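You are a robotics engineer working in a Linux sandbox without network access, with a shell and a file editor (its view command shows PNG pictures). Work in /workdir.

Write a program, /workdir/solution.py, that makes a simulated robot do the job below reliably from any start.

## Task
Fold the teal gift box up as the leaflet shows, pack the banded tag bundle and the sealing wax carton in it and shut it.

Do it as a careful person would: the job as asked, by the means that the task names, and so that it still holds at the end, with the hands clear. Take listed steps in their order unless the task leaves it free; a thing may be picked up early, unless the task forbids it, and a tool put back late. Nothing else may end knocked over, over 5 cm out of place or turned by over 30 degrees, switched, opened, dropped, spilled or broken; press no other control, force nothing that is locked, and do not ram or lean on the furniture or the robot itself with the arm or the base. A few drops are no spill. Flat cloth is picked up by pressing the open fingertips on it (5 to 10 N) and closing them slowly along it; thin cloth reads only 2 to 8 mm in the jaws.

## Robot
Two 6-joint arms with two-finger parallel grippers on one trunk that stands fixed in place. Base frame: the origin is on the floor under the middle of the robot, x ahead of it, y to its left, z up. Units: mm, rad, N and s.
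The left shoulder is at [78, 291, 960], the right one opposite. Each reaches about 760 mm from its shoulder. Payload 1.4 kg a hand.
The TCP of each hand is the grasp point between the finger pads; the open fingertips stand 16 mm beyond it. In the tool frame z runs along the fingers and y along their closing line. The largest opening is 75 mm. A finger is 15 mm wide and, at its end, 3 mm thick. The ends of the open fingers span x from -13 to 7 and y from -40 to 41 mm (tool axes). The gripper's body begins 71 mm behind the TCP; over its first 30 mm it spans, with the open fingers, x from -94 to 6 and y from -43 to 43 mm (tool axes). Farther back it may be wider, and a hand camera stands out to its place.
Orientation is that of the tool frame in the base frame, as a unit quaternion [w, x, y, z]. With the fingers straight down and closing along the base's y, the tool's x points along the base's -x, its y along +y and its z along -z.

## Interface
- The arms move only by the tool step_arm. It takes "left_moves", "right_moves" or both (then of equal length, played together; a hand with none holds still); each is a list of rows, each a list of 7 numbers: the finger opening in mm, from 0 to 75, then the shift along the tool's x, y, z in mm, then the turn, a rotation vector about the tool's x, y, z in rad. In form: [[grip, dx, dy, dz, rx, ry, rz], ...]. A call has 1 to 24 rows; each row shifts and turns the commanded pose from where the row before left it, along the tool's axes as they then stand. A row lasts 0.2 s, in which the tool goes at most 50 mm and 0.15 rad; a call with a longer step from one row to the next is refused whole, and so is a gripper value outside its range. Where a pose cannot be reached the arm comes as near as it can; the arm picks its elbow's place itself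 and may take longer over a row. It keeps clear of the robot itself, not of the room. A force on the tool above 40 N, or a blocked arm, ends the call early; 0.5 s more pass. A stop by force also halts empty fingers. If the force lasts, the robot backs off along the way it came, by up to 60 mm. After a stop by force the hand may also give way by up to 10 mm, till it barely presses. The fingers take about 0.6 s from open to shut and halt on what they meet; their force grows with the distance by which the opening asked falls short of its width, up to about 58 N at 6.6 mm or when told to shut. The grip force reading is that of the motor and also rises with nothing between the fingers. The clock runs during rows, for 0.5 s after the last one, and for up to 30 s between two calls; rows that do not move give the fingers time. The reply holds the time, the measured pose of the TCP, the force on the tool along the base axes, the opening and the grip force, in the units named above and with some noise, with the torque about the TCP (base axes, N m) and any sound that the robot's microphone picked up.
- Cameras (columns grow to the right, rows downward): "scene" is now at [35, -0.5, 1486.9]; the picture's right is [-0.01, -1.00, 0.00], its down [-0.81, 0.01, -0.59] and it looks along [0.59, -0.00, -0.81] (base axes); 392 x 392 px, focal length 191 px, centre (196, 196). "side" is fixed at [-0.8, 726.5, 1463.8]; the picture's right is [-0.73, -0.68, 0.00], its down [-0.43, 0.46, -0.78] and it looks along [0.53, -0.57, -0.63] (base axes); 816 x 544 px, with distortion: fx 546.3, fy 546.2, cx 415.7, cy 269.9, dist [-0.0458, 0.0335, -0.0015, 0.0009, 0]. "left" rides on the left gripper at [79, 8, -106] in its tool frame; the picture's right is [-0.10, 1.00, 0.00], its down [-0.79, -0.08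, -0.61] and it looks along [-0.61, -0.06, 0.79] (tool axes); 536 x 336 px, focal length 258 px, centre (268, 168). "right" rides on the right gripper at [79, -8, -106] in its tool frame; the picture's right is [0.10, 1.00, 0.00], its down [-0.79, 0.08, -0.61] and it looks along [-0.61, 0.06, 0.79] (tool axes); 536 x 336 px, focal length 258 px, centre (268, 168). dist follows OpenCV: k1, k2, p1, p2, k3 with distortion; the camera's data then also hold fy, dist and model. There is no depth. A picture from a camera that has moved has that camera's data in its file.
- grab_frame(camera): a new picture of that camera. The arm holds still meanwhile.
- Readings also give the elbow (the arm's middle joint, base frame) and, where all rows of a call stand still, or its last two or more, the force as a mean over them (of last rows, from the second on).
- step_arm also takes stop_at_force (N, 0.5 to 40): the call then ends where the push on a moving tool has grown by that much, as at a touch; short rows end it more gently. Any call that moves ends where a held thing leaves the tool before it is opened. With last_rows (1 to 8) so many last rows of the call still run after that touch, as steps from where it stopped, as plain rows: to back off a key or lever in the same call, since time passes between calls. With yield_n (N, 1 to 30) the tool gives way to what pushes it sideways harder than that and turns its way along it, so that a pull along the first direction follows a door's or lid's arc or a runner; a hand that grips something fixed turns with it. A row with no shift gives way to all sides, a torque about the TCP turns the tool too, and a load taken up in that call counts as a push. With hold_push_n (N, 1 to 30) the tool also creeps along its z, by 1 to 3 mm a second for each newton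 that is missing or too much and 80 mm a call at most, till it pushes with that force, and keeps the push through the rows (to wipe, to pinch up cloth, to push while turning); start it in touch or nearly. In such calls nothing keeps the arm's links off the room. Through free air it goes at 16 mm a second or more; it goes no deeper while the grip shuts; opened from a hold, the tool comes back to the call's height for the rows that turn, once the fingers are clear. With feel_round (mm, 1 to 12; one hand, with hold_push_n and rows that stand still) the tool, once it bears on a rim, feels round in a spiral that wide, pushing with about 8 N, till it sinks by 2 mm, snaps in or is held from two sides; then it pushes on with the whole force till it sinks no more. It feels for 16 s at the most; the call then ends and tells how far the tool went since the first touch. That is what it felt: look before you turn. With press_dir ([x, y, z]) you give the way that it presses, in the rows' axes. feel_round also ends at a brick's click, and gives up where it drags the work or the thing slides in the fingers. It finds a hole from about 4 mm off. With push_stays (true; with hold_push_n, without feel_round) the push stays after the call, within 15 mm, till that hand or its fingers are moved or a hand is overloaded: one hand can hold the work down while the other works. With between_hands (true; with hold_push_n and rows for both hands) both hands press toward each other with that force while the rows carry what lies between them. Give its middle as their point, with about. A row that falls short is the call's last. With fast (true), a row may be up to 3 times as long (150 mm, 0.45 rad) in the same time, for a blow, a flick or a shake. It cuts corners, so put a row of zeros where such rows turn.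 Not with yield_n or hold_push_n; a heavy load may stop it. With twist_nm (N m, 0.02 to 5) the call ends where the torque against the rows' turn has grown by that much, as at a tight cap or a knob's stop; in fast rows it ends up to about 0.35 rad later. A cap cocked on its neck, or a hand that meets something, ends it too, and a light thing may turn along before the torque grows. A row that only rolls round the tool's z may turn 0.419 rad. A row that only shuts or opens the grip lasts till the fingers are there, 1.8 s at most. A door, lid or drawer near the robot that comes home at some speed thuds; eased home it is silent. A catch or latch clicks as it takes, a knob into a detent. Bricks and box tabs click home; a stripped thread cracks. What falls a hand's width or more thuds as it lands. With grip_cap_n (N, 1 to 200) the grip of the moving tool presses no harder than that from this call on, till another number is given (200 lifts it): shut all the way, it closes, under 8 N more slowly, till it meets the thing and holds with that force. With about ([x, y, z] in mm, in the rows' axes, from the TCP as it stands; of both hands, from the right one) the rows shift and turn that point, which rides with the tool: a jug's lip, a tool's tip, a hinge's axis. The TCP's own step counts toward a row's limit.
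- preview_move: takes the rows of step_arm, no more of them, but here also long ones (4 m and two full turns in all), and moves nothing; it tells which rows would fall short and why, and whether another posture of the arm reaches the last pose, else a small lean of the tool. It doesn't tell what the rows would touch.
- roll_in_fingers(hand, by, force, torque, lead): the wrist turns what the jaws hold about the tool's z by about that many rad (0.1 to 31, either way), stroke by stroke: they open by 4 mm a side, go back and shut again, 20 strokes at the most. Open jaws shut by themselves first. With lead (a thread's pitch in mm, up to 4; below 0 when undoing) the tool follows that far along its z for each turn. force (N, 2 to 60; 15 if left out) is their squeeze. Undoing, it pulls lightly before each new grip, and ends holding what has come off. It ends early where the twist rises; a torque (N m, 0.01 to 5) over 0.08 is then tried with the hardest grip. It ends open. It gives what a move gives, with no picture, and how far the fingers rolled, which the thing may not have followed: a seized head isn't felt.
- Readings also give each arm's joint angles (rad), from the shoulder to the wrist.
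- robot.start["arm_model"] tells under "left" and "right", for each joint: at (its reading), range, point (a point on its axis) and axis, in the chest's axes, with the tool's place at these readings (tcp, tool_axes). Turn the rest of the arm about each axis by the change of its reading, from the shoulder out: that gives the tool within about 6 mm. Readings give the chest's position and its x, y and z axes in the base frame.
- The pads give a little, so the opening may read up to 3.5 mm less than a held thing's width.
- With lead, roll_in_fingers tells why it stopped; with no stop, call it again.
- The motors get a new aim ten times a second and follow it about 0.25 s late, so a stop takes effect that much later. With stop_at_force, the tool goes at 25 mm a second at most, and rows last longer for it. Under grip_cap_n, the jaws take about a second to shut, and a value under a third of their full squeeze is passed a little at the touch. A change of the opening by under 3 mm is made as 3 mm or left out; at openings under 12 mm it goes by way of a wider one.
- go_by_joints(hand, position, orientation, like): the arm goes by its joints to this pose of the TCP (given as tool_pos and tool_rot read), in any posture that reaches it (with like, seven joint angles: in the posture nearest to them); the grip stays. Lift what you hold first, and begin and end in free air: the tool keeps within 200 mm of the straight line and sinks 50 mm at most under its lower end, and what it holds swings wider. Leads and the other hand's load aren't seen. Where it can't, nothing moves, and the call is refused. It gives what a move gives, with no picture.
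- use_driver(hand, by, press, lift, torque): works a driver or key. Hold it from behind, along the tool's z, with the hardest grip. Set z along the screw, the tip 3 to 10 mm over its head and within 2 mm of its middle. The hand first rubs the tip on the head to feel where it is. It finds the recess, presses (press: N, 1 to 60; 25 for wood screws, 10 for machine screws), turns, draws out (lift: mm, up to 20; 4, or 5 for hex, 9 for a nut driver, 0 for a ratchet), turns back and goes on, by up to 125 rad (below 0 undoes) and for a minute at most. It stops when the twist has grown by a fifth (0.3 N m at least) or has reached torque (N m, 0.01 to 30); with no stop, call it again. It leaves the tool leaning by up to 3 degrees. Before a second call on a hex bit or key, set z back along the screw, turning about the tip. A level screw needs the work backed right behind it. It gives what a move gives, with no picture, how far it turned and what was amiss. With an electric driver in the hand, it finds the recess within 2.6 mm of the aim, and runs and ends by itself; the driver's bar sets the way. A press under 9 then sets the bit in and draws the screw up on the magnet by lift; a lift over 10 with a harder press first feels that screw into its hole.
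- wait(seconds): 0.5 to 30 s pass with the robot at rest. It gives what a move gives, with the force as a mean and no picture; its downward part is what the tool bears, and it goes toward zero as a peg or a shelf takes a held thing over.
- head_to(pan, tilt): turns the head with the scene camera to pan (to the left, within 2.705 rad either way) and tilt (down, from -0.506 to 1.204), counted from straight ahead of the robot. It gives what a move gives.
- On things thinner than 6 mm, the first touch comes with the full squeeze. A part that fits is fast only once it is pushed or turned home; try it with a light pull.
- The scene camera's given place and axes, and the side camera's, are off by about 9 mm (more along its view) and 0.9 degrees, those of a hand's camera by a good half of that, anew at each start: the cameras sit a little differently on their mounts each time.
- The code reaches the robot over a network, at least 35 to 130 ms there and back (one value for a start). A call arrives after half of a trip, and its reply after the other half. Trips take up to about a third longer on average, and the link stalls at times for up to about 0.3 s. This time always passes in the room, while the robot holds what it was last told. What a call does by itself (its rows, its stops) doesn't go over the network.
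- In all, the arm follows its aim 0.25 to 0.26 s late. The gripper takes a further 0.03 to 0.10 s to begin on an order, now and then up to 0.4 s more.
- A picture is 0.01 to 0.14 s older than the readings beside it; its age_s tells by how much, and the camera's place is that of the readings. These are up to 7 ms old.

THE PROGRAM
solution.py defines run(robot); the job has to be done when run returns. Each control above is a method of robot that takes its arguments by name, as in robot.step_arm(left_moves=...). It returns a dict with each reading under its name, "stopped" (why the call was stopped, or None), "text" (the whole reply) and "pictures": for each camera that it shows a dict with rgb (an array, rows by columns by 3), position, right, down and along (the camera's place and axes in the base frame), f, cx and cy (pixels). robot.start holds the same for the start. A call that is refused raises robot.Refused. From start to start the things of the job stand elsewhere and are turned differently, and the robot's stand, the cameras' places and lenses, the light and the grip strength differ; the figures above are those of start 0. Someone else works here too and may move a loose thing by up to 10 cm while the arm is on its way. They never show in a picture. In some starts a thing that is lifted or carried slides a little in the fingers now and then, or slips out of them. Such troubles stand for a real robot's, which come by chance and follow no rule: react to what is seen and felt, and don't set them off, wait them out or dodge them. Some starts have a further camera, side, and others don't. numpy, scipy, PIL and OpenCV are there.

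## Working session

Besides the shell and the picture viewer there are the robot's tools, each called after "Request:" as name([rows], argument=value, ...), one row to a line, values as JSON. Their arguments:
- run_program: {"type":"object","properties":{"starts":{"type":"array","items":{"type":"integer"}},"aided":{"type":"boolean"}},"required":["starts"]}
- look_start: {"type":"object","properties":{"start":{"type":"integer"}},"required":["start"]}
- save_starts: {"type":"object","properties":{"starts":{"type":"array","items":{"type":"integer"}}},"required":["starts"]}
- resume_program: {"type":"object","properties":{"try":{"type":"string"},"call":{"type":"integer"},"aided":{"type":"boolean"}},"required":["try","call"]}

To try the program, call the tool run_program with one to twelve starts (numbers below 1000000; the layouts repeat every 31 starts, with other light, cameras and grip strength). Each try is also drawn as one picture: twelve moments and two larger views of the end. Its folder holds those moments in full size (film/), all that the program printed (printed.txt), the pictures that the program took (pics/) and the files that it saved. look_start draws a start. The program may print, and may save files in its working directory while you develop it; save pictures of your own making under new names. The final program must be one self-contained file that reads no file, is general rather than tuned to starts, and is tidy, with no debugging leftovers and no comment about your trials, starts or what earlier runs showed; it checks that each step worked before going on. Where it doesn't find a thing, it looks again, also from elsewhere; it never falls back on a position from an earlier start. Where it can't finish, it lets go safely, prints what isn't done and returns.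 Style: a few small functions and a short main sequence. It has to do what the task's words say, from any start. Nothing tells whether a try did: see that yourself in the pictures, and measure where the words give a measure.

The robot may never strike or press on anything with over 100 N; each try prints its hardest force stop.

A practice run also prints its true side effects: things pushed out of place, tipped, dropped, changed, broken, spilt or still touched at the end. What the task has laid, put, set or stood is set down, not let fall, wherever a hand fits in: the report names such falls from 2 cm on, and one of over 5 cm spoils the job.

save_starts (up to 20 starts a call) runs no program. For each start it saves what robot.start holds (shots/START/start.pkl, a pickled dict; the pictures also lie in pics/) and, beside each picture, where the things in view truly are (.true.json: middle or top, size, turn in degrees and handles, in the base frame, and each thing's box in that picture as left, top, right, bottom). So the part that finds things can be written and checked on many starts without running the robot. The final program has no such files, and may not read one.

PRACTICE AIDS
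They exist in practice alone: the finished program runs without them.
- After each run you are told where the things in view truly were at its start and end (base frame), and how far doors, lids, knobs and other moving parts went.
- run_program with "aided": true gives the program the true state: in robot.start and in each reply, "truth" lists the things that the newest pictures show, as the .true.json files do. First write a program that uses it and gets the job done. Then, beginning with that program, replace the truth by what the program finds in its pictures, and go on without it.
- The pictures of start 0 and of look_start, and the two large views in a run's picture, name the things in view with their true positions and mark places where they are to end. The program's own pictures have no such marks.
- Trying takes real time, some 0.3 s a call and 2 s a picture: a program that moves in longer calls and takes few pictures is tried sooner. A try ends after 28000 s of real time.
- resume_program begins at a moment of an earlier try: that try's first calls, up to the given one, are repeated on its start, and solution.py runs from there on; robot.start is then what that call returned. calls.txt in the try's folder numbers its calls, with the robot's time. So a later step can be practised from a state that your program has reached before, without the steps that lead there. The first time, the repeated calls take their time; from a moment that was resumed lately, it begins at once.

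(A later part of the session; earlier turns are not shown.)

Request:
run_program(starts=[12,2,0,5,9,19,23,27,14,6], aided=true)

```text
start 12: the program ran to its end; ended at 518 s after 281 calls; force stops 0; side effects: none; picture: runs/050_start12/film.png
truly, at the start (base frame, mm): teal gift box middle [427.0, 179.0, 751.0], turned 8.0 degrees; banded tag bundle middle [447.0, -126.0, 764.0], turned 102.0 degrees; teal gift box inside top [426.0, 181.0, 753.0], turned 8.0 degrees; sealing wax carton middle [348.0, -142.0, 764.0], turned 95.0 degrees; teal gift box left side middle [308.0, 161.0, 751.0], turned to 0.0 degrees (shut 90.0, open 0.0); teal gift box left front ear middle [325.0, 50.0, 751.0], turned to -0.0 degrees (shut 90.0, open 0.0); teal gift box left back ear middle [292.0, 272.0, 751.0], turned to 0.0 degrees (shut 90.0, open 0.0); teal gift box front wall middle [443.0, 68.0, 751.0], turned to -0.0 degrees (shut 90.0, open 0.0); teal gift box back wall middle [410.0, 290.0, 751.0], turned to 0.0 degrees (shut 90.0, open 0.0); teal gift box wall top middle [447.0, 39.0, 751.0], turned to -0.0 degrees (shut 90.0, open 0.0); teal gift box inner wall middle [452.0, 11.0, 751.0], turned to 0.0 degrees (shut 90.0, open 0.0); teal gift box left lid wing middle [286.0, 383.0, 751.0], turned to 0.0 degrees (shut 90.0, open 0.0); teal gift box right side middle [545.0, 196.0, 751.0], turned to 0.0 degrees (shut 90.0, open 0.0); teal gift box lid middle [395.0, 396.0, 751.0], turned to 0.0 degrees (shut 90.0, open 0.0); teal gift box right front ear middle [561.0, 85.0, 751.0], turned to -0.0 degrees (shut 90.0, open 0.0); teal gift box right back ear middle [529.0, 307.0, 751.0], turned to 0.0 degrees (shut 90.0, open 0.0)
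truly, at the end (base frame, mm): teal gift box middle [425.0, 164.0, 752.0], turned -13.0 degrees; banded tag bundle middle [447.0, -126.0, 764.0], turned 102.0 degrees; teal gift box inside top [425.0, 165.0, 753.0], turned -13.0 degrees; sealing wax carton middle [348.0, -142.0, 764.0], turned 95.0 degrees; teal gift box left lid wing middle [370.0, 406.0, 752.0], turned to 0.1 degrees (shut 90.0, open 0.0); teal gift box left back ear middle [353.0, 296.0, 776.0], turned to -0.1 degrees (shut 90.0, open 0.0); teal gift box lid flap middle [499.0, 477.0, 752.0], turned to 0.0 degrees (shut 90.0, open 0.0); teal gift box lid middle [475.0, 377.0, 752.0], turned to -0.0 degrees (shut 90.0, open 0.0); teal gift box back wall middle [451.0, 273.0, 752.0], turned to 0.0 degrees (shut 90.0, open 0.0); teal gift box left side middle [327.0, 187.0, 776.0], turned to 76.7 degrees (shut 90.0, open 0.0); small order board middle [398.0, -134.0, 753.0], turned 99.0 degrees; teal gift box right lid wing middle [582.0, 355.0, 752.0], turned to 1.3 degrees (shut 90.0, open 0.0); teal gift box right back ear middle [548.0, 249.0, 776.0], turned to -0.1 degrees (shut 90.0, open 0.0)
truly, parts that move: teal gift box left side turns from 90 (shut) to 0 (open) degrees: 0 at the start, 0 to 138.3 on the way, 76.7 at the end; teal gift box left front ear turns from 90 (shut) to 0 (open) degrees: -0 at the start, -9.8 to 0.1 on the way, -1.1 at the end; teal gift box left back ear turns from 90 (shut) to 0 (open) degrees: 0 at the start, -7.5 to 1.6 on the way, -0.1 at the end; teal gift box front wall turns from 90 (shut) to 0 (open) degrees: -0 at the start, -0.1 to 0.1 on the way, 0 at the end; teal gift box back wall turns from 90 (shut) to 0 (open) degrees: 0 at the start, -0.1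 to 1.7 on the way, 0 at the end; teal gift box wall top turns from 90 (shut) to 0 (open) degrees: -0 at the start, -0 to 126.1 on the way, 61.5 at the end; teal gift box inner wall turns from 90 (shut) to 0 (open) degrees: 0 at the start, -0.2 to 13.6 on the way, 3.9 at the end; teal gift box left lid wing turns from 90 (shut) to 0 (open) degrees: 0 at the start, 0 to 0.1 on the way, 0.1 at the end
TROUBLE the far front ear does not stay folded in
real 1962 sim 518

start 2: the program ran to its end; ended at 352 s after 177 calls; force stops 0; side effects: none; picture: runs/050_start2/film.png
truly, at the start (base frame, mm): teal gift box middle [399.0, 111.0, 751.0], turned 20.0 degrees; banded tag bundle middle [461.0, -191.0, 764.0], turned 178.0 degrees; teal gift box inside top [398.0, 113.0, 753.0], turned 20.0 degrees; sealing wax carton middle [453.0, -291.0, 764.0], turned 171.0 degrees; teal gift box left side middle [286.0, 70.0, 751.0], turned to 0.0 degrees (shut 90.0, open 0.0); teal gift box left back ear middle [248.0, 176.0, 751.0], turned to 0.0 degrees (shut 90.0, open 0.0); teal gift box back wall middle [360.0, 217.0, 751.0], turned to -0.0 degrees (shut 90.0, open 0.0); teal gift box left front ear middle [325.0, -35.0, 751.0], turned to -0.0 degrees (shut 90.0, open 0.0); teal gift box front wall middle [437.0, 6.0, 751.0], turned to -0.0 degrees (shut 90.0, open 0.0); teal gift box wall top middle [447.0, -21.0, 751.0], turned to -0.0 degrees (shut 90.0, open 0.0); teal gift box left lid wing middle [220.0, 283.0, 751.0], turned to 0.0 degrees (shut 90.0, open 0.0); teal gift box right side middle [511.0, 152.0, 751.0], turned to 0.0 degrees (shut 90.0, open 0.0); teal gift box lid middle [324.0, 317.0, 751.0], turned to 0.0 degrees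 (shut 90.0, open 0.0); teal gift box right back ear middle [473.0, 257.0, 751.0], turned to 0.0 degrees (shut 90.0, open 0.0); teal gift box inner wall middle [457.0, -48.0, 751.0], turned to 0.0 degrees (shut 90.0, open 0.0); teal gift box right front ear middle [549.0, 46.0, 751.0], turned to -0.0 degrees (shut 90.0, open 0.0)
truly, at the end (base frame, mm): teal gift box middle [360.0, 124.0, 752.0], turned -18.0 degrees; banded tag bundle middle [461.0, -191.0, 764.0], turned 178.0 degrees; teal gift box inside top [360.0, 125.0, 753.0], turned -18.0 degrees; sealing wax carton middle [453.0, -291.0, 764.0], turned 171.0 degrees; teal gift box left lid wing middle [326.0, 369.0, 752.0], turned to 0.0 degrees (shut 90.0, open 0.0); teal gift box lid flap middle [461.0, 429.0, 752.0], turned to 0.0 degrees (shut 90.0, open 0.0); teal gift box left back ear middle [302.0, 260.0, 777.0], turned to 0.7 degrees (shut 90.0, open 0.0); teal gift box lid middle [429.0, 332.0, 752.0], turned to -0.0 degrees (shut 90.0, open 0.0); small order board middle [457.0, -241.0, 753.0], turned 175.0 degrees; teal gift box back wall middle [395.0, 230.0, 752.0], turned to 0.0 degrees (shut 90.0, open 0.0); teal gift box left side middle [267.0, 154.0, 777.0], turned to 81.2 degrees (shut 90.0, open 0.0); teal gift box right lid wing middle [533.0, 301.0, 752.0], turned to 0.0 degrees (shut 90.0, open 0.0); teal gift box right back ear middle [487.0, 199.0, 777.0], turned to 0.6 degrees (shut 90.0, open 0.0)
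truly, parts that move: teal gift box left side turns from 90 (shut) to 0 (open) degrees: 0 at the start, 0 to 140.5 on the way, 81.2 at the end; teal gift box left back ear turns from 90 (shut) to 0 (open) degrees: 0 at the start, -12.3 to 0.8 on the way, 0.7 at the end; teal gift box back wall turns from 90 (shut) to 0 (open) degrees: -0 at the start, -0.5 to -0 on the way, 0 at the end; teal gift box left front ear turns from 90 (shut) to 0 (open) degrees: -0 at the start, -12.3 to 0.2 on the way, -1.3 at the end; teal gift box front wall turns from 90 (shut) to 0 (open) degrees: -0 at the start, -0 to 0.2 on the way, 0 at the end; teal gift box wall top turns from 90 (shut) to 0 (open) degrees: -0 at the start, -0 to 31.1 on the way, 26.5 at the end; teal gift box left lid wing turns from 90 (shut) to 0 (open) degrees: 0 at the start, 0 to 0 on the way, 0 at the end; teal gift box right side turns from 90 (shut) to 0 (open) degrees: 0 at the start, 0 to 141.1 on the way, 82.2 at the end
TROUBLE the far front ear does not stay folded in
real 1355 sim 352

start 0: the program ran to its end; ended at 567 s after 320 calls; force stops 1, the hardest at 40 N; side effects: none; picture: runs/050_start0/film.png
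truly, at the start (base frame, mm): teal gift box middle [488.0, 198.0, 751.0], turned -12.0 degrees; banded tag bundle middle [687.0, -248.0, 764.0], turned 28.0 degrees; teal gift box inside top [488.0, 200.0, 753.0], turned -12.0 degrees; sealing wax carton middle [644.0, -157.0, 764.0], turned 21.0 degrees; teal gift box left front ear middle [347.0, 113.0, 751.0], turned to -0.0 degrees (shut 90.0, open 0.0); teal gift box left side middle [371.0, 223.0, 751.0], turned to -0.0 degrees (shut 90.0, open 0.0); teal gift box front wall middle [464.0, 88.0, 751.0], turned to -0.0 degrees (shut 90.0, open 0.0); teal gift box wall top middle [458.0, 60.0, 751.0], turned to -0.0 degrees (shut 90.0, open 0.0); teal gift box inner wall middle [452.0, 32.0, 751.0], turned to 0.0 degrees (shut 90.0, open 0.0); teal gift box left back ear middle [394.0, 332.0, 751.0], turned to 0.0 degrees (shut 90.0, open 0.0); teal gift box back wall middle [511.0, 308.0, 751.0], turned to 0.0 degrees (shut 90.0, open 0.0); teal gift box right front ear middle [581.0, 63.0, 751.0], turned to -0.0 degrees (shut 90.0, open 0.0); teal gift box right side middle [605.0, 173.0, 751.0], turned to 0.0 degrees (shut 90.0, open 0.0); teal gift box left lid wing middle [428.0, 439.0, 751.0], turned to 0.0 degrees (shut 90.0, open 0.0); teal gift box lid middle [534.0, 412.0, 751.0], turned to 0.0 degrees (shut 90.0, open 0.0); teal gift box right back ear middle [628.0, 282.0, 751.0], turned to 0.0 degrees (shut 90.0, open 0.0)
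truly, at the end (base frame, mm): teal gift box middle [465.0, 50.0, 752.0], turned -24.0 degrees; banded tag bundle middle [687.0, -248.0, 764.0], turned 28.0 degrees; teal gift box inside top [465.0, 52.0, 753.0], turned -24.0 degrees; sealing wax carton middle [644.0, -157.0, 764.0], turned 21.0 degrees; teal gift box left lid wing middle [454.0, 298.0, 752.0], turned to 0.2 degrees (shut 90.0, open 0.0); teal gift box left back ear middle [420.0, 192.0, 777.0], turned to 0.5 degrees (shut 90.0, open 0.0); teal gift box inner wall middle [404.0, -88.0, 780.0], turned to 5.7 degrees (shut 90.0, open 0.0); teal gift box lid flap middle [594.0, 345.0, 752.0], turned to 0.0 degrees (shut 90.0, open 0.0); teal gift box wall top middle [409.0, -77.0, 755.0], turned to 60.3 degrees (shut 90.0, open 0.0)
truly, parts that move: teal gift box left front ear turns from 90 (shut) to 0 (open) degrees: -0 at the start, -10.8 to -0 on the way, -1 at the end; teal gift box left side turns from 90 (shut) to 0 (open) degrees: -0 at the start, -0 to 139.6 on the way, 80.3 at the end; teal gift box front wall turns from 90 (shut) to 0 (open) degrees: -0 at the start, -0.1 to 0.1 on the way, 0 at the end; teal gift box wall top turns from 90 (shut) to 0 (open) degrees: -0 at the start, -0 to 127.4 on the way, 60.3 at the end; teal gift box inner wall turns from 90 (shut) to 0 (open) degrees: 0 at the start, 0 to 14.3 on the way, 5.7 at the end; teal gift box left back ear turns from 90 (shut) to 0 (open) degrees: 0 at the start, -10.8 to 0.5 on the way, 0.5 at the end; teal gift box back wall turns from 90 (shut) to 0 (open) degrees: 0 at the start, -0.3 to 0 on the way, 0 at the end; teal gift box right front ear turns from 90 (shut) to 0 (open) degrees: -0 at the start, -9.9 to 0.1 on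 the way, -1.4 at the end
TROUBLE the far front ear does not stay folded in
real 2086 sim 567

start 5: the program ran to its end; ended at 711 s after 384 calls; force stops 1, the hardest at 40 N; side effects: none; picture: runs/050_start5/film.png
truly, at the start (base frame, mm): teal gift box middle [475.0, 209.0, 751.0], turned 36.0 degrees; banded tag bundle middle [375.0, -126.0, 764.0], turned -130.0 degrees; teal gift box inside top [474.0, 211.0, 753.0], turned 36.0 degrees; sealing wax carton middle [449.0, -194.0, 764.0], turned -137.0 degrees; teal gift box left back ear middle [313.0, 230.0, 751.0], turned to 0.0 degrees (shut 90.0, open 0.0); teal gift box left side middle [378.0, 140.0, 751.0], turned to 0.0 degrees (shut 90.0, open 0.0); teal gift box back wall middle [409.0, 301.0, 751.0], turned to -0.0 degrees (shut 90.0, open 0.0); teal gift box left lid wing middle [256.0, 326.0, 751.0], turned to 0.0 degrees (shut 90.0, open 0.0); teal gift box lid middle [347.0, 387.0, 751.0], turned to 0.0 degrees (shut 90.0, open 0.0); teal gift box left front ear middle [443.0, 48.0, 751.0], turned to -0.0 degrees (shut 90.0, open 0.0); teal gift box front wall middle [540.0, 118.0, 751.0], turned to -0.0 degrees (shut 90.0, open 0.0); teal gift box right back ear middle [507.0, 370.0, 751.0], turned to 0.0 degrees (shut 90.0, open 0.0); teal gift box wall top middle [557.0, 95.0, 751.0], turned to -0.0 degrees (shut 90.0, open 0.0); teal gift box right side middle [572.0, 279.0, 751.0], turned to 0.0 degrees (shut 90.0, open 0.0); teal gift box inner wall middle [574.0, 72.0, 751.0], turned to -0.0 degrees (shut 90.0, open 0.0); teal gift box right lid wing middle [434.0, 454.0, 751.0], turned to 0.0 degrees (shut 90.0, open 0.0)
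truly, at the end (base frame, mm): teal gift box middle [346.0, 179.0, 752.0], turned -5.0 degrees; banded tag bundle middle [375.0, -126.0, 764.0], turned -130.0 degrees; teal gift box inside top [346.0, 181.0, 753.0], turned -5.0 degrees; sealing wax carton middle [449.0, -194.0, 764.0], turned -137.0 degrees; teal gift box left lid wing middle [255.0, 410.0, 752.0], turned to 0.1 degrees (shut 90.0, open 0.0); teal gift box lid flap middle [372.0, 500.0, 752.0], turned to 0.0 degrees (shut 90.0, open 0.0); teal gift box lid middle [363.0, 398.0, 751.0], turned to 0.0 degrees (shut 90.0, open 0.0); teal gift box left back ear middle [283.0, 267.0, 781.0], turned to 92.9 degrees (shut 90.0, open 0.0); teal gift box back wall middle [355.0, 291.0, 751.0], turned to -0.0 degrees (shut 90.0, open 0.0); teal gift box right lid wing middle [473.0, 392.0, 752.0], turned to 0.3 degrees (shut 90.0, open 0.0); teal gift box right back ear middle [427.0, 267.0, 782.0], turned to 68.1 degrees (shut 90.0, open 0.0); teal gift box left side middle [248.0, 187.0, 777.0], turned to 80.8 degrees (shut 90.0, open 0.0); small order board middle [412.0, -160.0, 753.0], turned -133.0 degrees; teal gift box right side middle [445.0, 171.0, 776.0], turned to 76.8 degrees (shut 90.0, open 0.0)
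truly, parts that move: teal gift box left back ear turns from 90 (shut) to 0 (open) degrees: 0 at the start, -10.8 to 166.8 on the way, 92.9 at the end; teal gift box left side turns from 90 (shut) to 0 (open) degrees: 0 at the start, 0 to 139.8 on the way, 80.8 at the end; teal gift box back wall turns from 90 (shut) to 0 (open) degrees: -0 at the start, -0.5 to 0.8 on the way, -0 at the end; teal gift box left lid wing turns from 90 (shut) to 0 (open) degrees: 0 at the start, 0 to 0.1 on the way, 0.1 at the end; teal gift box lid turns from 90 (shut) to 0 (open) degrees: 0 at the start, -0.1 to 0.2 on the way, 0 at the end; teal gift box left front ear turns from 90 (shut) to 0 (open) degrees: -0 at the start, -10.8 to 132.4 on the way, 80.9 at the end; teal gift box front wall turns from 90 (shut) to 0 (open) degrees: -0 at the start, -1 to 97.5 on the way, 53.9 at the end; teal gift box right back ear turns from 90 (shut) to 0 (open) degrees: 0 at the start, -6.2 to 158.4 on the way, 68.1 at the end
TROUBLE the inner wall does not stay down
real 3010 sim 711

start 9: the program ran to its end; ended at 379 s after 203 calls; force stops 1, the hardest at 40 N; side effects: none; picture: runs/050_start9/film.png
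truly, at the start (base frame, mm): teal gift box middle [402.0, 113.0, 751.0], turned 22.0 degrees; banded tag bundle middle [328.0, -292.0, 764.0], turned -4.0 degrees; teal gift box inside top [402.0, 114.0, 753.0], turned 22.0 degrees; sealing wax carton middle [341.0, -193.0, 764.0], turned -11.0 degrees; teal gift box lid flap middle [281.0, 411.0, 751.0], turned to 0.0 degrees (shut 90.0, open 0.0); teal gift box lid middle [320.0, 316.0, 751.0], turned to 0.0 degrees (shut 90.0, open 0.0); small order board middle [334.0, -242.0, 753.0], turned -7.0 degrees; teal gift box left front ear middle [334.0, -37.0, 751.0], turned to -0.0 degrees (shut 90.0, open 0.0); teal gift box right lid wing middle [420.0, 360.0, 751.0], turned to 0.0 degrees (shut 90.0, open 0.0); teal gift box left lid wing middle [217.0, 278.0, 751.0], turned to 0.0 degrees (shut 90.0, open 0.0); teal gift box inner wall middle [466.0, -44.0, 751.0], turned to -0.0 degrees (shut 90.0, open 0.0); teal gift box wall top middle [455.0, -18.0, 751.0], turned to -0.0 degrees (shut 90.0, open 0.0); teal gift box front wall middle [444.0, 9.0, 751.0], turned to -0.0 degrees (shut 90.0, open 0.0); teal gift box left side middle [291.0, 68.0, 751.0], turned to 0.0 degrees (shut 90.0, open 0.0); teal gift box back wall middle [360.0, 217.0, 751.0], turned to -0.0 degrees (shut 90.0, open 0.0); teal gift box right back ear middle [471.0, 261.0, 751.0], turned to 0.0 degrees (shut 90.0, open 0.0)
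truly, at the end (base frame, mm): teal gift box middle [361.0, 86.0, 752.0], turned -13.0 degrees; banded tag bundle middle [328.0, -292.0, 764.0], turned -4.0 degrees; teal gift box inside top [362.0, 88.0, 753.0], turned -13.0 degrees; sealing wax carton middle [341.0, -193.0, 764.0], turned -11.0 degrees; teal gift box left lid wing middle [304.0, 328.0, 752.0], turned to 0.1 degrees (shut 90.0, open 0.0); teal gift box lid flap middle [433.0, 400.0, 752.0], turned to 0.0 degrees (shut 90.0, open 0.0); small order board middle [334.0, -242.0, 753.0], turned -7.0 degrees; teal gift box lid middle [410.0, 300.0, 751.0], turned to 0.0 degrees (shut 90.0, open 0.0); teal gift box back wall middle [386.0, 196.0, 751.0], turned to -0.0 degrees (shut 90.0, open 0.0); teal gift box right lid wing middle [518.0, 279.0, 752.0], turned to 0.1 degrees (shut 90.0, open 0.0); teal gift box inner wall middle [327.0, -66.0, 777.0], turned to 30.9 degrees (shut 90.0, open 0.0); teal gift box left side middle [265.0, 108.0, 777.0], turned to 79.5 degrees (shut 90.0, open 0.0)
truly, parts that move: teal gift box lid flap turns from 90 (shut) to 0 (open) degrees: 0 at the start, 0 to 0 on the way, 0 at the end; teal gift box lid turns from 90 (shut) to 0 (open) degrees: 0 at the start, 0 to 0.1 on the way, 0 at the end; teal gift box left front ear turns from 90 (shut) to 0 (open) degrees: -0 at the start, -12 to 0.4 on the way, -1.2 at the end; teal gift box right lid wing turns from 90 (shut) to 0 (open) degrees: 0 at the start, 0 to 0.1 on the way, 0.1 at the end; teal gift box left lid wing turns from 90 (shut) to 0 (open) degrees: 0 at the start, 0 to 0.1 on the way, 0.1 at the end; teal gift box inner wall turns from 90 (shut) to 0 (open) degrees: -0 at the start, -0.3 to 63.4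 on the way, 30.9 at the end; teal gift box wall top turns from 90 (shut) to 0 (open) degrees: -0 at the start, -0 to 33.7 on the way, 29.9 at the end; teal gift box front wall turns from 90 (shut) to 0 (open) degrees: -0 at the start, -0 to 0.3 on the way, 0 at the end
TROUBLE the far front ear does not stay folded in
real 1453 sim 379

start 19: the program ran to its end; ended at 492 s after 261 calls; force stops 1, the hardest at 40 N; side effects: none; picture: runs/050_start19/film.png
truly, at the start (base frame, mm): teal gift box middle [483.0, 162.0, 751.0], turned 39.0 degrees; banded tag bundle middle [586.0, -178.0, 764.0], turned -122.0 degrees; teal gift box inside top [482.0, 163.0, 753.0], turned 39.0 degrees; sealing wax carton middle [668.0, -235.0, 764.0], turned -129.0 degrees; teal gift box lid flap middle [282.0, 414.0, 751.0], turned to 0.0 degrees (shut 90.0, open 0.0); teal gift box lid middle [346.0, 333.0, 751.0], turned to -0.0 degrees (shut 90.0, open 0.0); teal gift box right lid wing middle [430.0, 404.0, 751.0], turned to 0.0 degrees (shut 90.0, open 0.0); teal gift box left lid wing middle [259.0, 268.0, 751.0], turned to 0.0 degrees (shut 90.0, open 0.0); teal gift box back wall middle [413.0, 250.0, 751.0], turned to -0.0 degrees (shut 90.0, open 0.0); teal gift box right back ear middle [507.0, 324.0, 751.0], turned to 0.0 degrees (shut 90.0, open 0.0); teal gift box left back ear middle [320.0, 175.0, 751.0], turned to 0.0 degrees (shut 90.0, open 0.0)
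truly, at the end (base frame, mm): teal gift box middle [409.0, 13.0, 752.0], turned -34.0 degrees; banded tag bundle middle [586.0, -178.0, 764.0], turned -122.0 degrees; teal gift box inside top [410.0, 15.0, 753.0], turned -34.0 degrees; sealing wax carton middle [668.0, -235.0, 764.0], turned -129.0 degrees; teal gift box left lid wing middle [442.0, 259.0, 752.0], turned to 0.1 degrees (shut 90.0, open 0.0); teal gift box inner wall middle [323.0, -116.0, 777.0], turned to 27.1 degrees (shut 90.0, open 0.0); teal gift box right front ear middle [432.0, -137.0, 776.0], turned to -0.3 degrees (shut 90.0, open 0.0); teal gift box wall top middle [331.0, -103.0, 753.0], turned to 32.5 degrees (shut 90.0, open 0.0); teal gift box left back ear middle [390.0, 161.0, 777.0], turned to -1.3 degrees (shut 90.0, open 0.0); teal gift box front wall middle [347.0, -80.0, 752.0], turned to 0.0 degrees (shut 90.0, open 0.0)
truly, parts that move: teal gift box lid flap turns from 90 (shut) to 0 (open) degrees: 0 at the start, 0 to 0 on the way, 0 at the end; teal gift box lid turns from 90 (shut) to 0 (open) degrees: -0 at the start, -0.3 to 0.2 on the way, -0 at the end; teal gift box right lid wing turns from 90 (shut) to 0 (open) degrees: 0 at the start, 0 to 0.1 on the way, 0.1 at the end; teal gift box left lid wing turns from 90 (shut) to 0 (open) degrees: 0 at the start, 0 to 0.1 on the way, 0.1 at the end; teal gift box back wall turns from 90 (shut) to 0 (open) degrees: -0 at the start, -0.3 to 0.2 on the way, -0 at the end; teal gift box right back ear turns from 90 (shut) to 0 (open) degrees: 0 at the start, -0.5 to 0.2 on the way, -0.5 at the end; teal gift box left back ear turns from 90 (shut) to 0 (open) degrees: 0 at the start, -11.9 to 0.7 on the way, -1.3 at the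 end; teal gift box left front ear turns from 90 (shut) to 0 (open) degrees: -0 at the start, -12 to -0 on the way, -1.1 at the end
TROUBLE the far front ear does not stay folded in
real 1866 sim 492

start 23: the program ran to its end; ended at 776 s after 411 calls; force stops 0; side effects: none; picture: runs/050_start23/film.png
truly, at the start (base frame, mm): teal gift box middle [534.0, 102.0, 751.0], turned 20.0 degrees; banded tag bundle middle [604.0, -312.0, 764.0], turned 14.0 degrees; teal gift box inside top [534.0, 104.0, 753.0], turned 20.0 degrees; sealing wax carton middle [585.0, -214.0, 764.0], turned 7.0 degrees; teal gift box lid flap middle [424.0, 405.0, 751.0], turned to 0.0 degrees (shut 90.0, open 0.0); teal gift box left lid wing middle [355.0, 274.0, 751.0], turned to 0.0 degrees (shut 90.0, open 0.0); teal gift box lid middle [459.0, 308.0, 751.0], turned to 0.0 degrees (shut 90.0, open 0.0); teal gift box left back ear middle [384.0, 167.0, 751.0], turned to 0.0 degrees (shut 90.0, open 0.0); teal gift box right lid wing middle [561.0, 349.0, 751.0], turned to 0.0 degrees (shut 90.0, open 0.0); teal gift box back wall middle [496.0, 208.0, 751.0], turned to -0.0 degrees (shut 90.0, open 0.0); teal gift box right back ear middle [608.0, 248.0, 751.0], turned to 0.0 degrees (shut 90.0, open 0.0)
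truly, at the end (base frame, mm): teal gift box middle [461.0, 131.0, 752.0], turned -43.0 degrees; banded tag bundle middle [604.0, -312.0, 764.0], turned 14.0 degrees; teal gift box inside top [462.0, 133.0, 753.0], turned -43.0 degrees; sealing wax carton middle [585.0, -214.0, 764.0], turned 7.0 degrees; teal gift box left lid wing middle [531.0, 369.0, 752.0], turned to 0.8 degrees (shut 90.0, open 0.0); teal gift box left side middle [389.0, 198.0, 777.0], turned to 81.9 degrees (shut 90.0, open 0.0); teal gift box left back ear middle [467.0, 241.0, 781.0], turned to 86.6 degrees (shut 90.0, open 0.0); small order board middle [595.0, -263.0, 753.0], turned 11.0 degrees; teal gift box left front ear middle [350.0, 113.0, 781.0], turned to 79.4 degrees (shut 90.0, open 0.0)
truly, parts that move: teal gift box lid flap turns from 90 (shut) to 0 (open) degrees: 0 at the start, 0 to 0 on the way, 0 at the end; teal gift box left lid wing turns from 90 (shut) to 0 (open) degrees: 0 at the start, 0 to 0.8 on the way, 0.8 at the end; teal gift box lid turns from 90 (shut) to 0 (open) degrees: 0 at the start, 0 to 0.1 on the way, 0 at the end; teal gift box left back ear turns from 90 (shut) to 0 (open) degrees: 0 at the start, -16.2 to 160.8 on the way, 86.6 at the end; teal gift box right lid wing turns from 90 (shut) to 0 (open) degrees: 0 at the start, 0 to 0.1 on the way, 0.1 at the end; teal gift box back wall turns from 90 (shut) to 0 (open) degrees: -0 at the start, -0.4 to 0.9 on the way, -0 at the end; teal gift box right back ear turns from 90 (shut) to 0 (open) degrees: 0 at the start, -12 to 159.2 on the way, 88.3 at the end; teal gift box left front ear turns from 90 (shut) to 0 (open) degrees: -0 at the start, -16.3 to 130.8 on the way, 79.4 at the end
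TROUBLE the left arm cannot get through
real 3114 sim 776

start 27: the program ran to its end; ended at 484 s after 270 calls; force stops 0; side effects: none; picture: runs/050_start27/film.png
truly, at the start (base frame, mm): teal gift box middle [520.0, 132.0, 751.0], turned 34.0 degrees; banded tag bundle middle [654.0, -155.0, 764.0], turned 100.0 degrees; teal gift box inside top [519.0, 133.0, 753.0], turned 34.0 degrees; sealing wax carton middle [554.0, -168.0, 764.0], turned 93.0 degrees; teal gift box lid flap middle [340.0, 399.0, 751.0], turned to 0.0 degrees (shut 90.0, open 0.0); teal gift box lid middle [398.0, 314.0, 751.0], turned to -0.0 degrees (shut 90.0, open 0.0); teal gift box left lid wing middle [305.0, 255.0, 751.0], turned to 0.0 degrees (shut 90.0, open 0.0); teal gift box right lid wing middle [487.0, 378.0, 751.0], turned to 0.0 degrees (shut 90.0, open 0.0); teal gift box back wall middle [458.0, 225.0, 751.0], turned to -0.0 degrees (shut 90.0, open 0.0); teal gift box left back ear middle [359.0, 158.0, 751.0], turned to 0.0 degrees (shut 90.0, open 0.0); teal gift box right back ear middle [557.0, 292.0, 751.0], turned to 0.0 degrees (shut 90.0, open 0.0)
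truly, at the end (base frame, mm): teal gift box middle [466.0, 105.0, 752.0], turned -30.0 degrees; banded tag bundle middle [654.0, -155.0, 764.0], turned 100.0 degrees; teal gift box inside top [467.0, 107.0, 753.0], turned -30.0 degrees; sealing wax carton middle [554.0, -168.0, 764.0], turned 93.0 degrees; teal gift box left lid wing middle [483.0, 353.0, 752.0], turned to 0.0 degrees (shut 90.0, open 0.0); teal gift box left back ear middle [437.0, 251.0, 777.0], turned to -1.3 degrees (shut 90.0, open 0.0); teal gift box left side middle [382.0, 154.0, 777.0], turned to 82.2 degrees (shut 90.0, open 0.0)
truly, parts that move: teal gift box lid flap turns from 90 (shut) to 0 (open) degrees: 0 at the start, 0 to 0 on the way, 0 at the end; teal gift box lid turns from 90 (shut) to 0 (open) degrees: -0 at the start, -0 to 0.2 on the way, -0 at the end; teal gift box left lid wing turns from 90 (shut) to 0 (open) degrees: 0 at the start, 0 to 0 on the way, 0 at the end; teal gift box right lid wing turns from 90 (shut) to 0 (open) degrees: 0 at the start, 0 to 0.2 on the way, 0.2 at the end; teal gift box back wall turns from 90 (shut) to 0 (open) degrees: -0 at the start, -0.3 to 0.1 on the way, -0 at the end; teal gift box left back ear turns from 90 (shut) to 0 (open) degrees: 0 at the start, -15.7 to 0 on the way, -1.3 at the end; teal gift box right back ear turns from 90 (shut) to 0 (open) degrees: 0 at the start, -5.7 to 0.4 on the way, -0.6 at the end; teal gift box left front ear turns from 90 (shut) to 0 (open) degrees: -0 at the start, -15.8 to -0 on the way, -3.5 at the end
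TROUBLE the far front ear does not stay folded in
real 1820 sim 484

start 14: the program ran to its end; ended at 570 s after 299 calls; force stops 0; side effects: none; picture: runs/050_start14/film.png
truly, at the start (base frame, mm): teal gift box middle [499.0, 108.0, 751.0], turned 5.0 degrees; banded tag bundle middle [751.0, -150.0, 764.0], turned 80.0 degrees; teal gift box inside top [499.0, 109.0, 753.0], turned 5.0 degrees; sealing wax carton middle [653.0, -127.0, 764.0], turned 73.0 degrees; teal gift box left side middle [380.0, 98.0, 751.0], turned to 0.0 degrees (shut 90.0, open 0.0); teal gift box left back ear middle [371.0, 210.0, 751.0], turned to 0.0 degrees (shut 90.0, open 0.0); teal gift box left front ear middle [389.0, -14.0, 751.0], turned to -0.0 degrees (shut 90.0, open 0.0); teal gift box left lid wing middle [373.0, 321.0, 751.0], turned to 0.0 degrees (shut 90.0, open 0.0); teal gift box back wall middle [490.0, 220.0, 751.0], turned to -0.0 degrees (shut 90.0, open 0.0); teal gift box inner wall middle [513.0, -61.0, 751.0], turned to -0.0 degrees (shut 90.0, open 0.0); teal gift box wall top middle [511.0, -33.0, 751.0], turned to -0.0 degrees (shut 90.0, open 0.0); teal gift box front wall middle [508.0, -4.0, 751.0], turned to -0.0 degrees (shut 90.0, open 0.0); teal gift box lid middle [482.0, 326.0, 751.0], turned to 0.0 degrees (shut 90.0, open 0.0); teal gift box right side middle [619.0, 117.0, 751.0], turned to 0.0 degrees (shut 90.0, open 0.0); teal gift box right back ear middle [610.0, 229.0, 751.0], turned to 0.0 degrees (shut 90.0, open 0.0); teal gift box right front ear middle [627.0, 5.0, 751.0], turned to -0.0 degrees (shut 90.0, open 0.0)
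truly, at the end (base frame, mm): teal gift box middle [442.0, 417.0, 752.0], turned -51.0 degrees; banded tag bundle middle [751.0, -150.0, 764.0], turned 80.0 degrees; teal gift box inside top [443.0, 418.0, 753.0], turned -51.0 degrees; sealing wax carton middle [653.0, -127.0, 764.0], turned 73.0 degrees; teal gift box left front ear middle [290.0, 426.0, 775.0], turned to -0.1 degrees (shut 90.0, open 0.0); teal gift box left side middle [377.0, 497.0, 776.0], turned to 69.2 degrees (shut 90.0, open 0.0); teal gift box inner wall middle [322.0, 319.0, 775.0], turned to 57.2 degrees (shut 90.0, open 0.0); teal gift box front wall middle [355.0, 346.0, 752.0], turned to 0.0 degrees (shut 90.0, open 0.0); teal gift box left back ear middle [464.0, 567.0, 775.0], turned to 0.9 degrees (shut 90.0, open 0.0); teal gift box wall top middle [333.0, 328.0, 752.0], turned to 8.1 degrees (shut 90.0, open 0.0); teal gift box back wall middle [529.0, 488.0, 752.0], turned to 0.0 degrees (shut 90.0, open 0.0); teal gift box right front ear middle [429.0, 254.0, 760.0], turned to 0.6 degrees (shut 90.0, open 0.0); teal gift box right side middle [517.0, 325.0, 760.0], turned to 19.9 degrees (shut 90.0, open 0.0); teal gift box left lid wing middle [545.0, 642.0, 752.0], turned to 0.1 degrees (shut 90.0, open 0.0); teal gift box lid middle [612.0, 556.0, 751.0], turned to -0.0 degrees (shut 90.0, open 0.0); teal gift box right back ear middle [603.0, 396.0, 761.0], turned to 1.0 degrees (shut 90.0, open 0.0)
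truly, parts that move: teal gift box left side turns from 90 (shut) to 0 (open) degrees: 0 at the start, 0 to 119.6 on the way, 69.2 at the end; teal gift box left back ear turns from 90 (shut) to 0 (open) degrees: 0 at the start, 0 to 1 on the way, 0.9 at the end; teal gift box left front ear turns from 90 (shut) to 0 (open) degrees: -0 at the start, -0.1 to -0 on the way, -0.1 at the end; teal gift box left lid wing turns from 90 (shut) to 0 (open) degrees: 0 at the start, 0 to 0.1 on the way, 0.1 at the end; teal gift box back wall turns from 90 (shut) to 0 (open) degrees: -0 at the start, -0.2 to 1.1 on the way, 0 at the end; teal gift box inner wall turns from 90 (shut) to 0 (open) degrees: -0 at the start, -0 to 106.4 on the way, 57.2 at the end; teal gift box wall top turns from 90 (shut) to 0 (open) degrees: -0 at the start, -0 to 14.5 on the way, 8.1 at the end; teal gift box front wall turns from 90 (shut) to 0 (open) degrees: -0 at the start, -0.1 to 0.1 on the way, 0 at the end
TROUBLE the far crease does not stay folded
real 2192 sim 570

start 6: the program ran to its end; ended at 636 s after 359 calls; force stops 2, the hardest at 40 N; side effects: none; picture: runs/050_start6/film.png
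truly, at the start (base frame, mm): teal gift box middle [330.0, 215.0, 751.0], turned -9.0 degrees; banded tag bundle middle [405.0, -114.0, 764.0], turned 149.0 degrees; teal gift box inside top [330.0, 217.0, 753.0], turned -9.0 degrees; sealing wax carton middle [348.0, -197.0, 764.0], turned 142.0 degrees; teal gift box back wall middle [347.0, 326.0, 751.0], turned to -0.0 degrees (shut 90.0, open 0.0); teal gift box left side middle [211.0, 234.0, 751.0], turned to -0.0 degrees (shut 90.0, open 0.0); teal gift box left back ear middle [229.0, 344.0, 751.0], turned to 0.0 degrees (shut 90.0, open 0.0); teal gift box front wall middle [312.0, 104.0, 751.0], turned to -0.0 degrees (shut 90.0, open 0.0); teal gift box right side middle [448.0, 197.0, 751.0], turned to 0.0 degrees (shut 90.0, open 0.0); teal gift box right back ear middle [465.0, 307.0, 751.0], turned to 0.0 degrees (shut 90.0, open 0.0); teal gift box left front ear middle [194.0, 123.0, 751.0], turned to -0.0 degrees (shut 90.0, open 0.0); teal gift box wall top middle [307.0, 76.0, 751.0], turned to -0.0 degrees (shut 90.0, open 0.0); teal gift box lid middle [364.0, 432.0, 751.0], turned to 0.0 degrees (shut 90.0, open 0.0); teal gift box inner wall middle [303.0, 48.0, 751.0], turned to -0.0 degrees (shut 90.0, open 0.0); teal gift box right front ear middle [430.0, 86.0, 751.0], turned to -0.0 degrees (shut 90.0, open 0.0); teal gift box left lid wing middle [256.0, 452.0, 751.0], turned to 0.0 degrees (shut 90.0, open 0.0)
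truly, at the end (base frame, mm): teal gift box middle [325.0, 188.0, 752.0], turned -11.0 degrees; banded tag bundle middle [412.0, -96.0, 764.0], turned 142.0 degrees; teal gift box inside top [325.0, 190.0, 753.0], turned -11.0 degrees; sealing wax carton middle [347.0, -172.0, 764.0], turned 135.0 degrees; teal gift box left lid wing middle [262.0, 428.0, 752.0], turned to 0.0 degrees (shut 90.0, open 0.0); teal gift box lid flap middle [389.0, 504.0, 752.0], turned to 0.0 degrees (shut 90.0, open 0.0); teal gift box lid middle [368.0, 403.0, 752.0], turned to -0.0 degrees (shut 90.0, open 0.0); teal gift box left back ear middle [271.0, 286.0, 783.0], turned to 86.7 degrees (shut 90.0, open 0.0); teal gift box back wall middle [347.0, 298.0, 752.0], turned to 0.0 degrees (shut 90.0, open 0.0); teal gift box right lid wing middle [476.0, 385.0, 752.0], turned to 0.3 degrees (shut 90.0, open 0.0); teal gift box right back ear middle [409.0, 258.0, 780.0], turned to 86.7 degrees (shut 90.0, open 0.0); teal gift box left side middle [227.0, 208.0, 776.0], turned to 76.4 degrees (shut 90.0, open 0.0); small order board middle [380.0, -135.0, 753.0], turned 140.0 degrees; teal gift box right side middle [420.0, 169.0, 777.0], turned to 82.8 degrees (shut 90.0, open 0.0); teal gift box left front ear middle [235.0, 112.0, 783.0], turned to 70.5 degrees (shut 90.0, open 0.0)
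truly, parts that move: teal gift box back wall turns from 90 (shut) to 0 (open) degrees: -0 at the start, -0.2 to 0.2 on the way, 0 at the end; teal gift box left side turns from 90 (shut) to 0 (open) degrees: -0 at the start, -0 to 139.2 on the way, 76.4 at the end; teal gift box left back ear turns from 90 (shut) to 0 (open) degrees: 0 at the start, -9.6 to 161 on the way, 86.7 at the end; teal gift box front wall turns from 90 (shut) to 0 (open) degrees: -0 at the start, -0.1 to 11 on the way, 0 at the end; teal gift box right side turns from 90 (shut) to 0 (open) degrees: 0 at the start, 0 to 140.8 on the way, 82.8 at the end; teal gift box right back ear turns from 90 (shut) to 0 (open) degrees: 0 at the start, -13.7 to 158.8 on the way, 86.7 at the end; teal gift box left front ear turns from 90 (shut) to 0 (open) degrees: -0 at the start, -9.6 to 127 on the way, 70.5 at the end; teal gift box wall top turns from 90 (shut) to 0 (open) degrees: -0 at the start, -0 to 13.4 on the way, 1.9 at the end
TROUBLE the front wall does not come up
real 2447 sim 636
```

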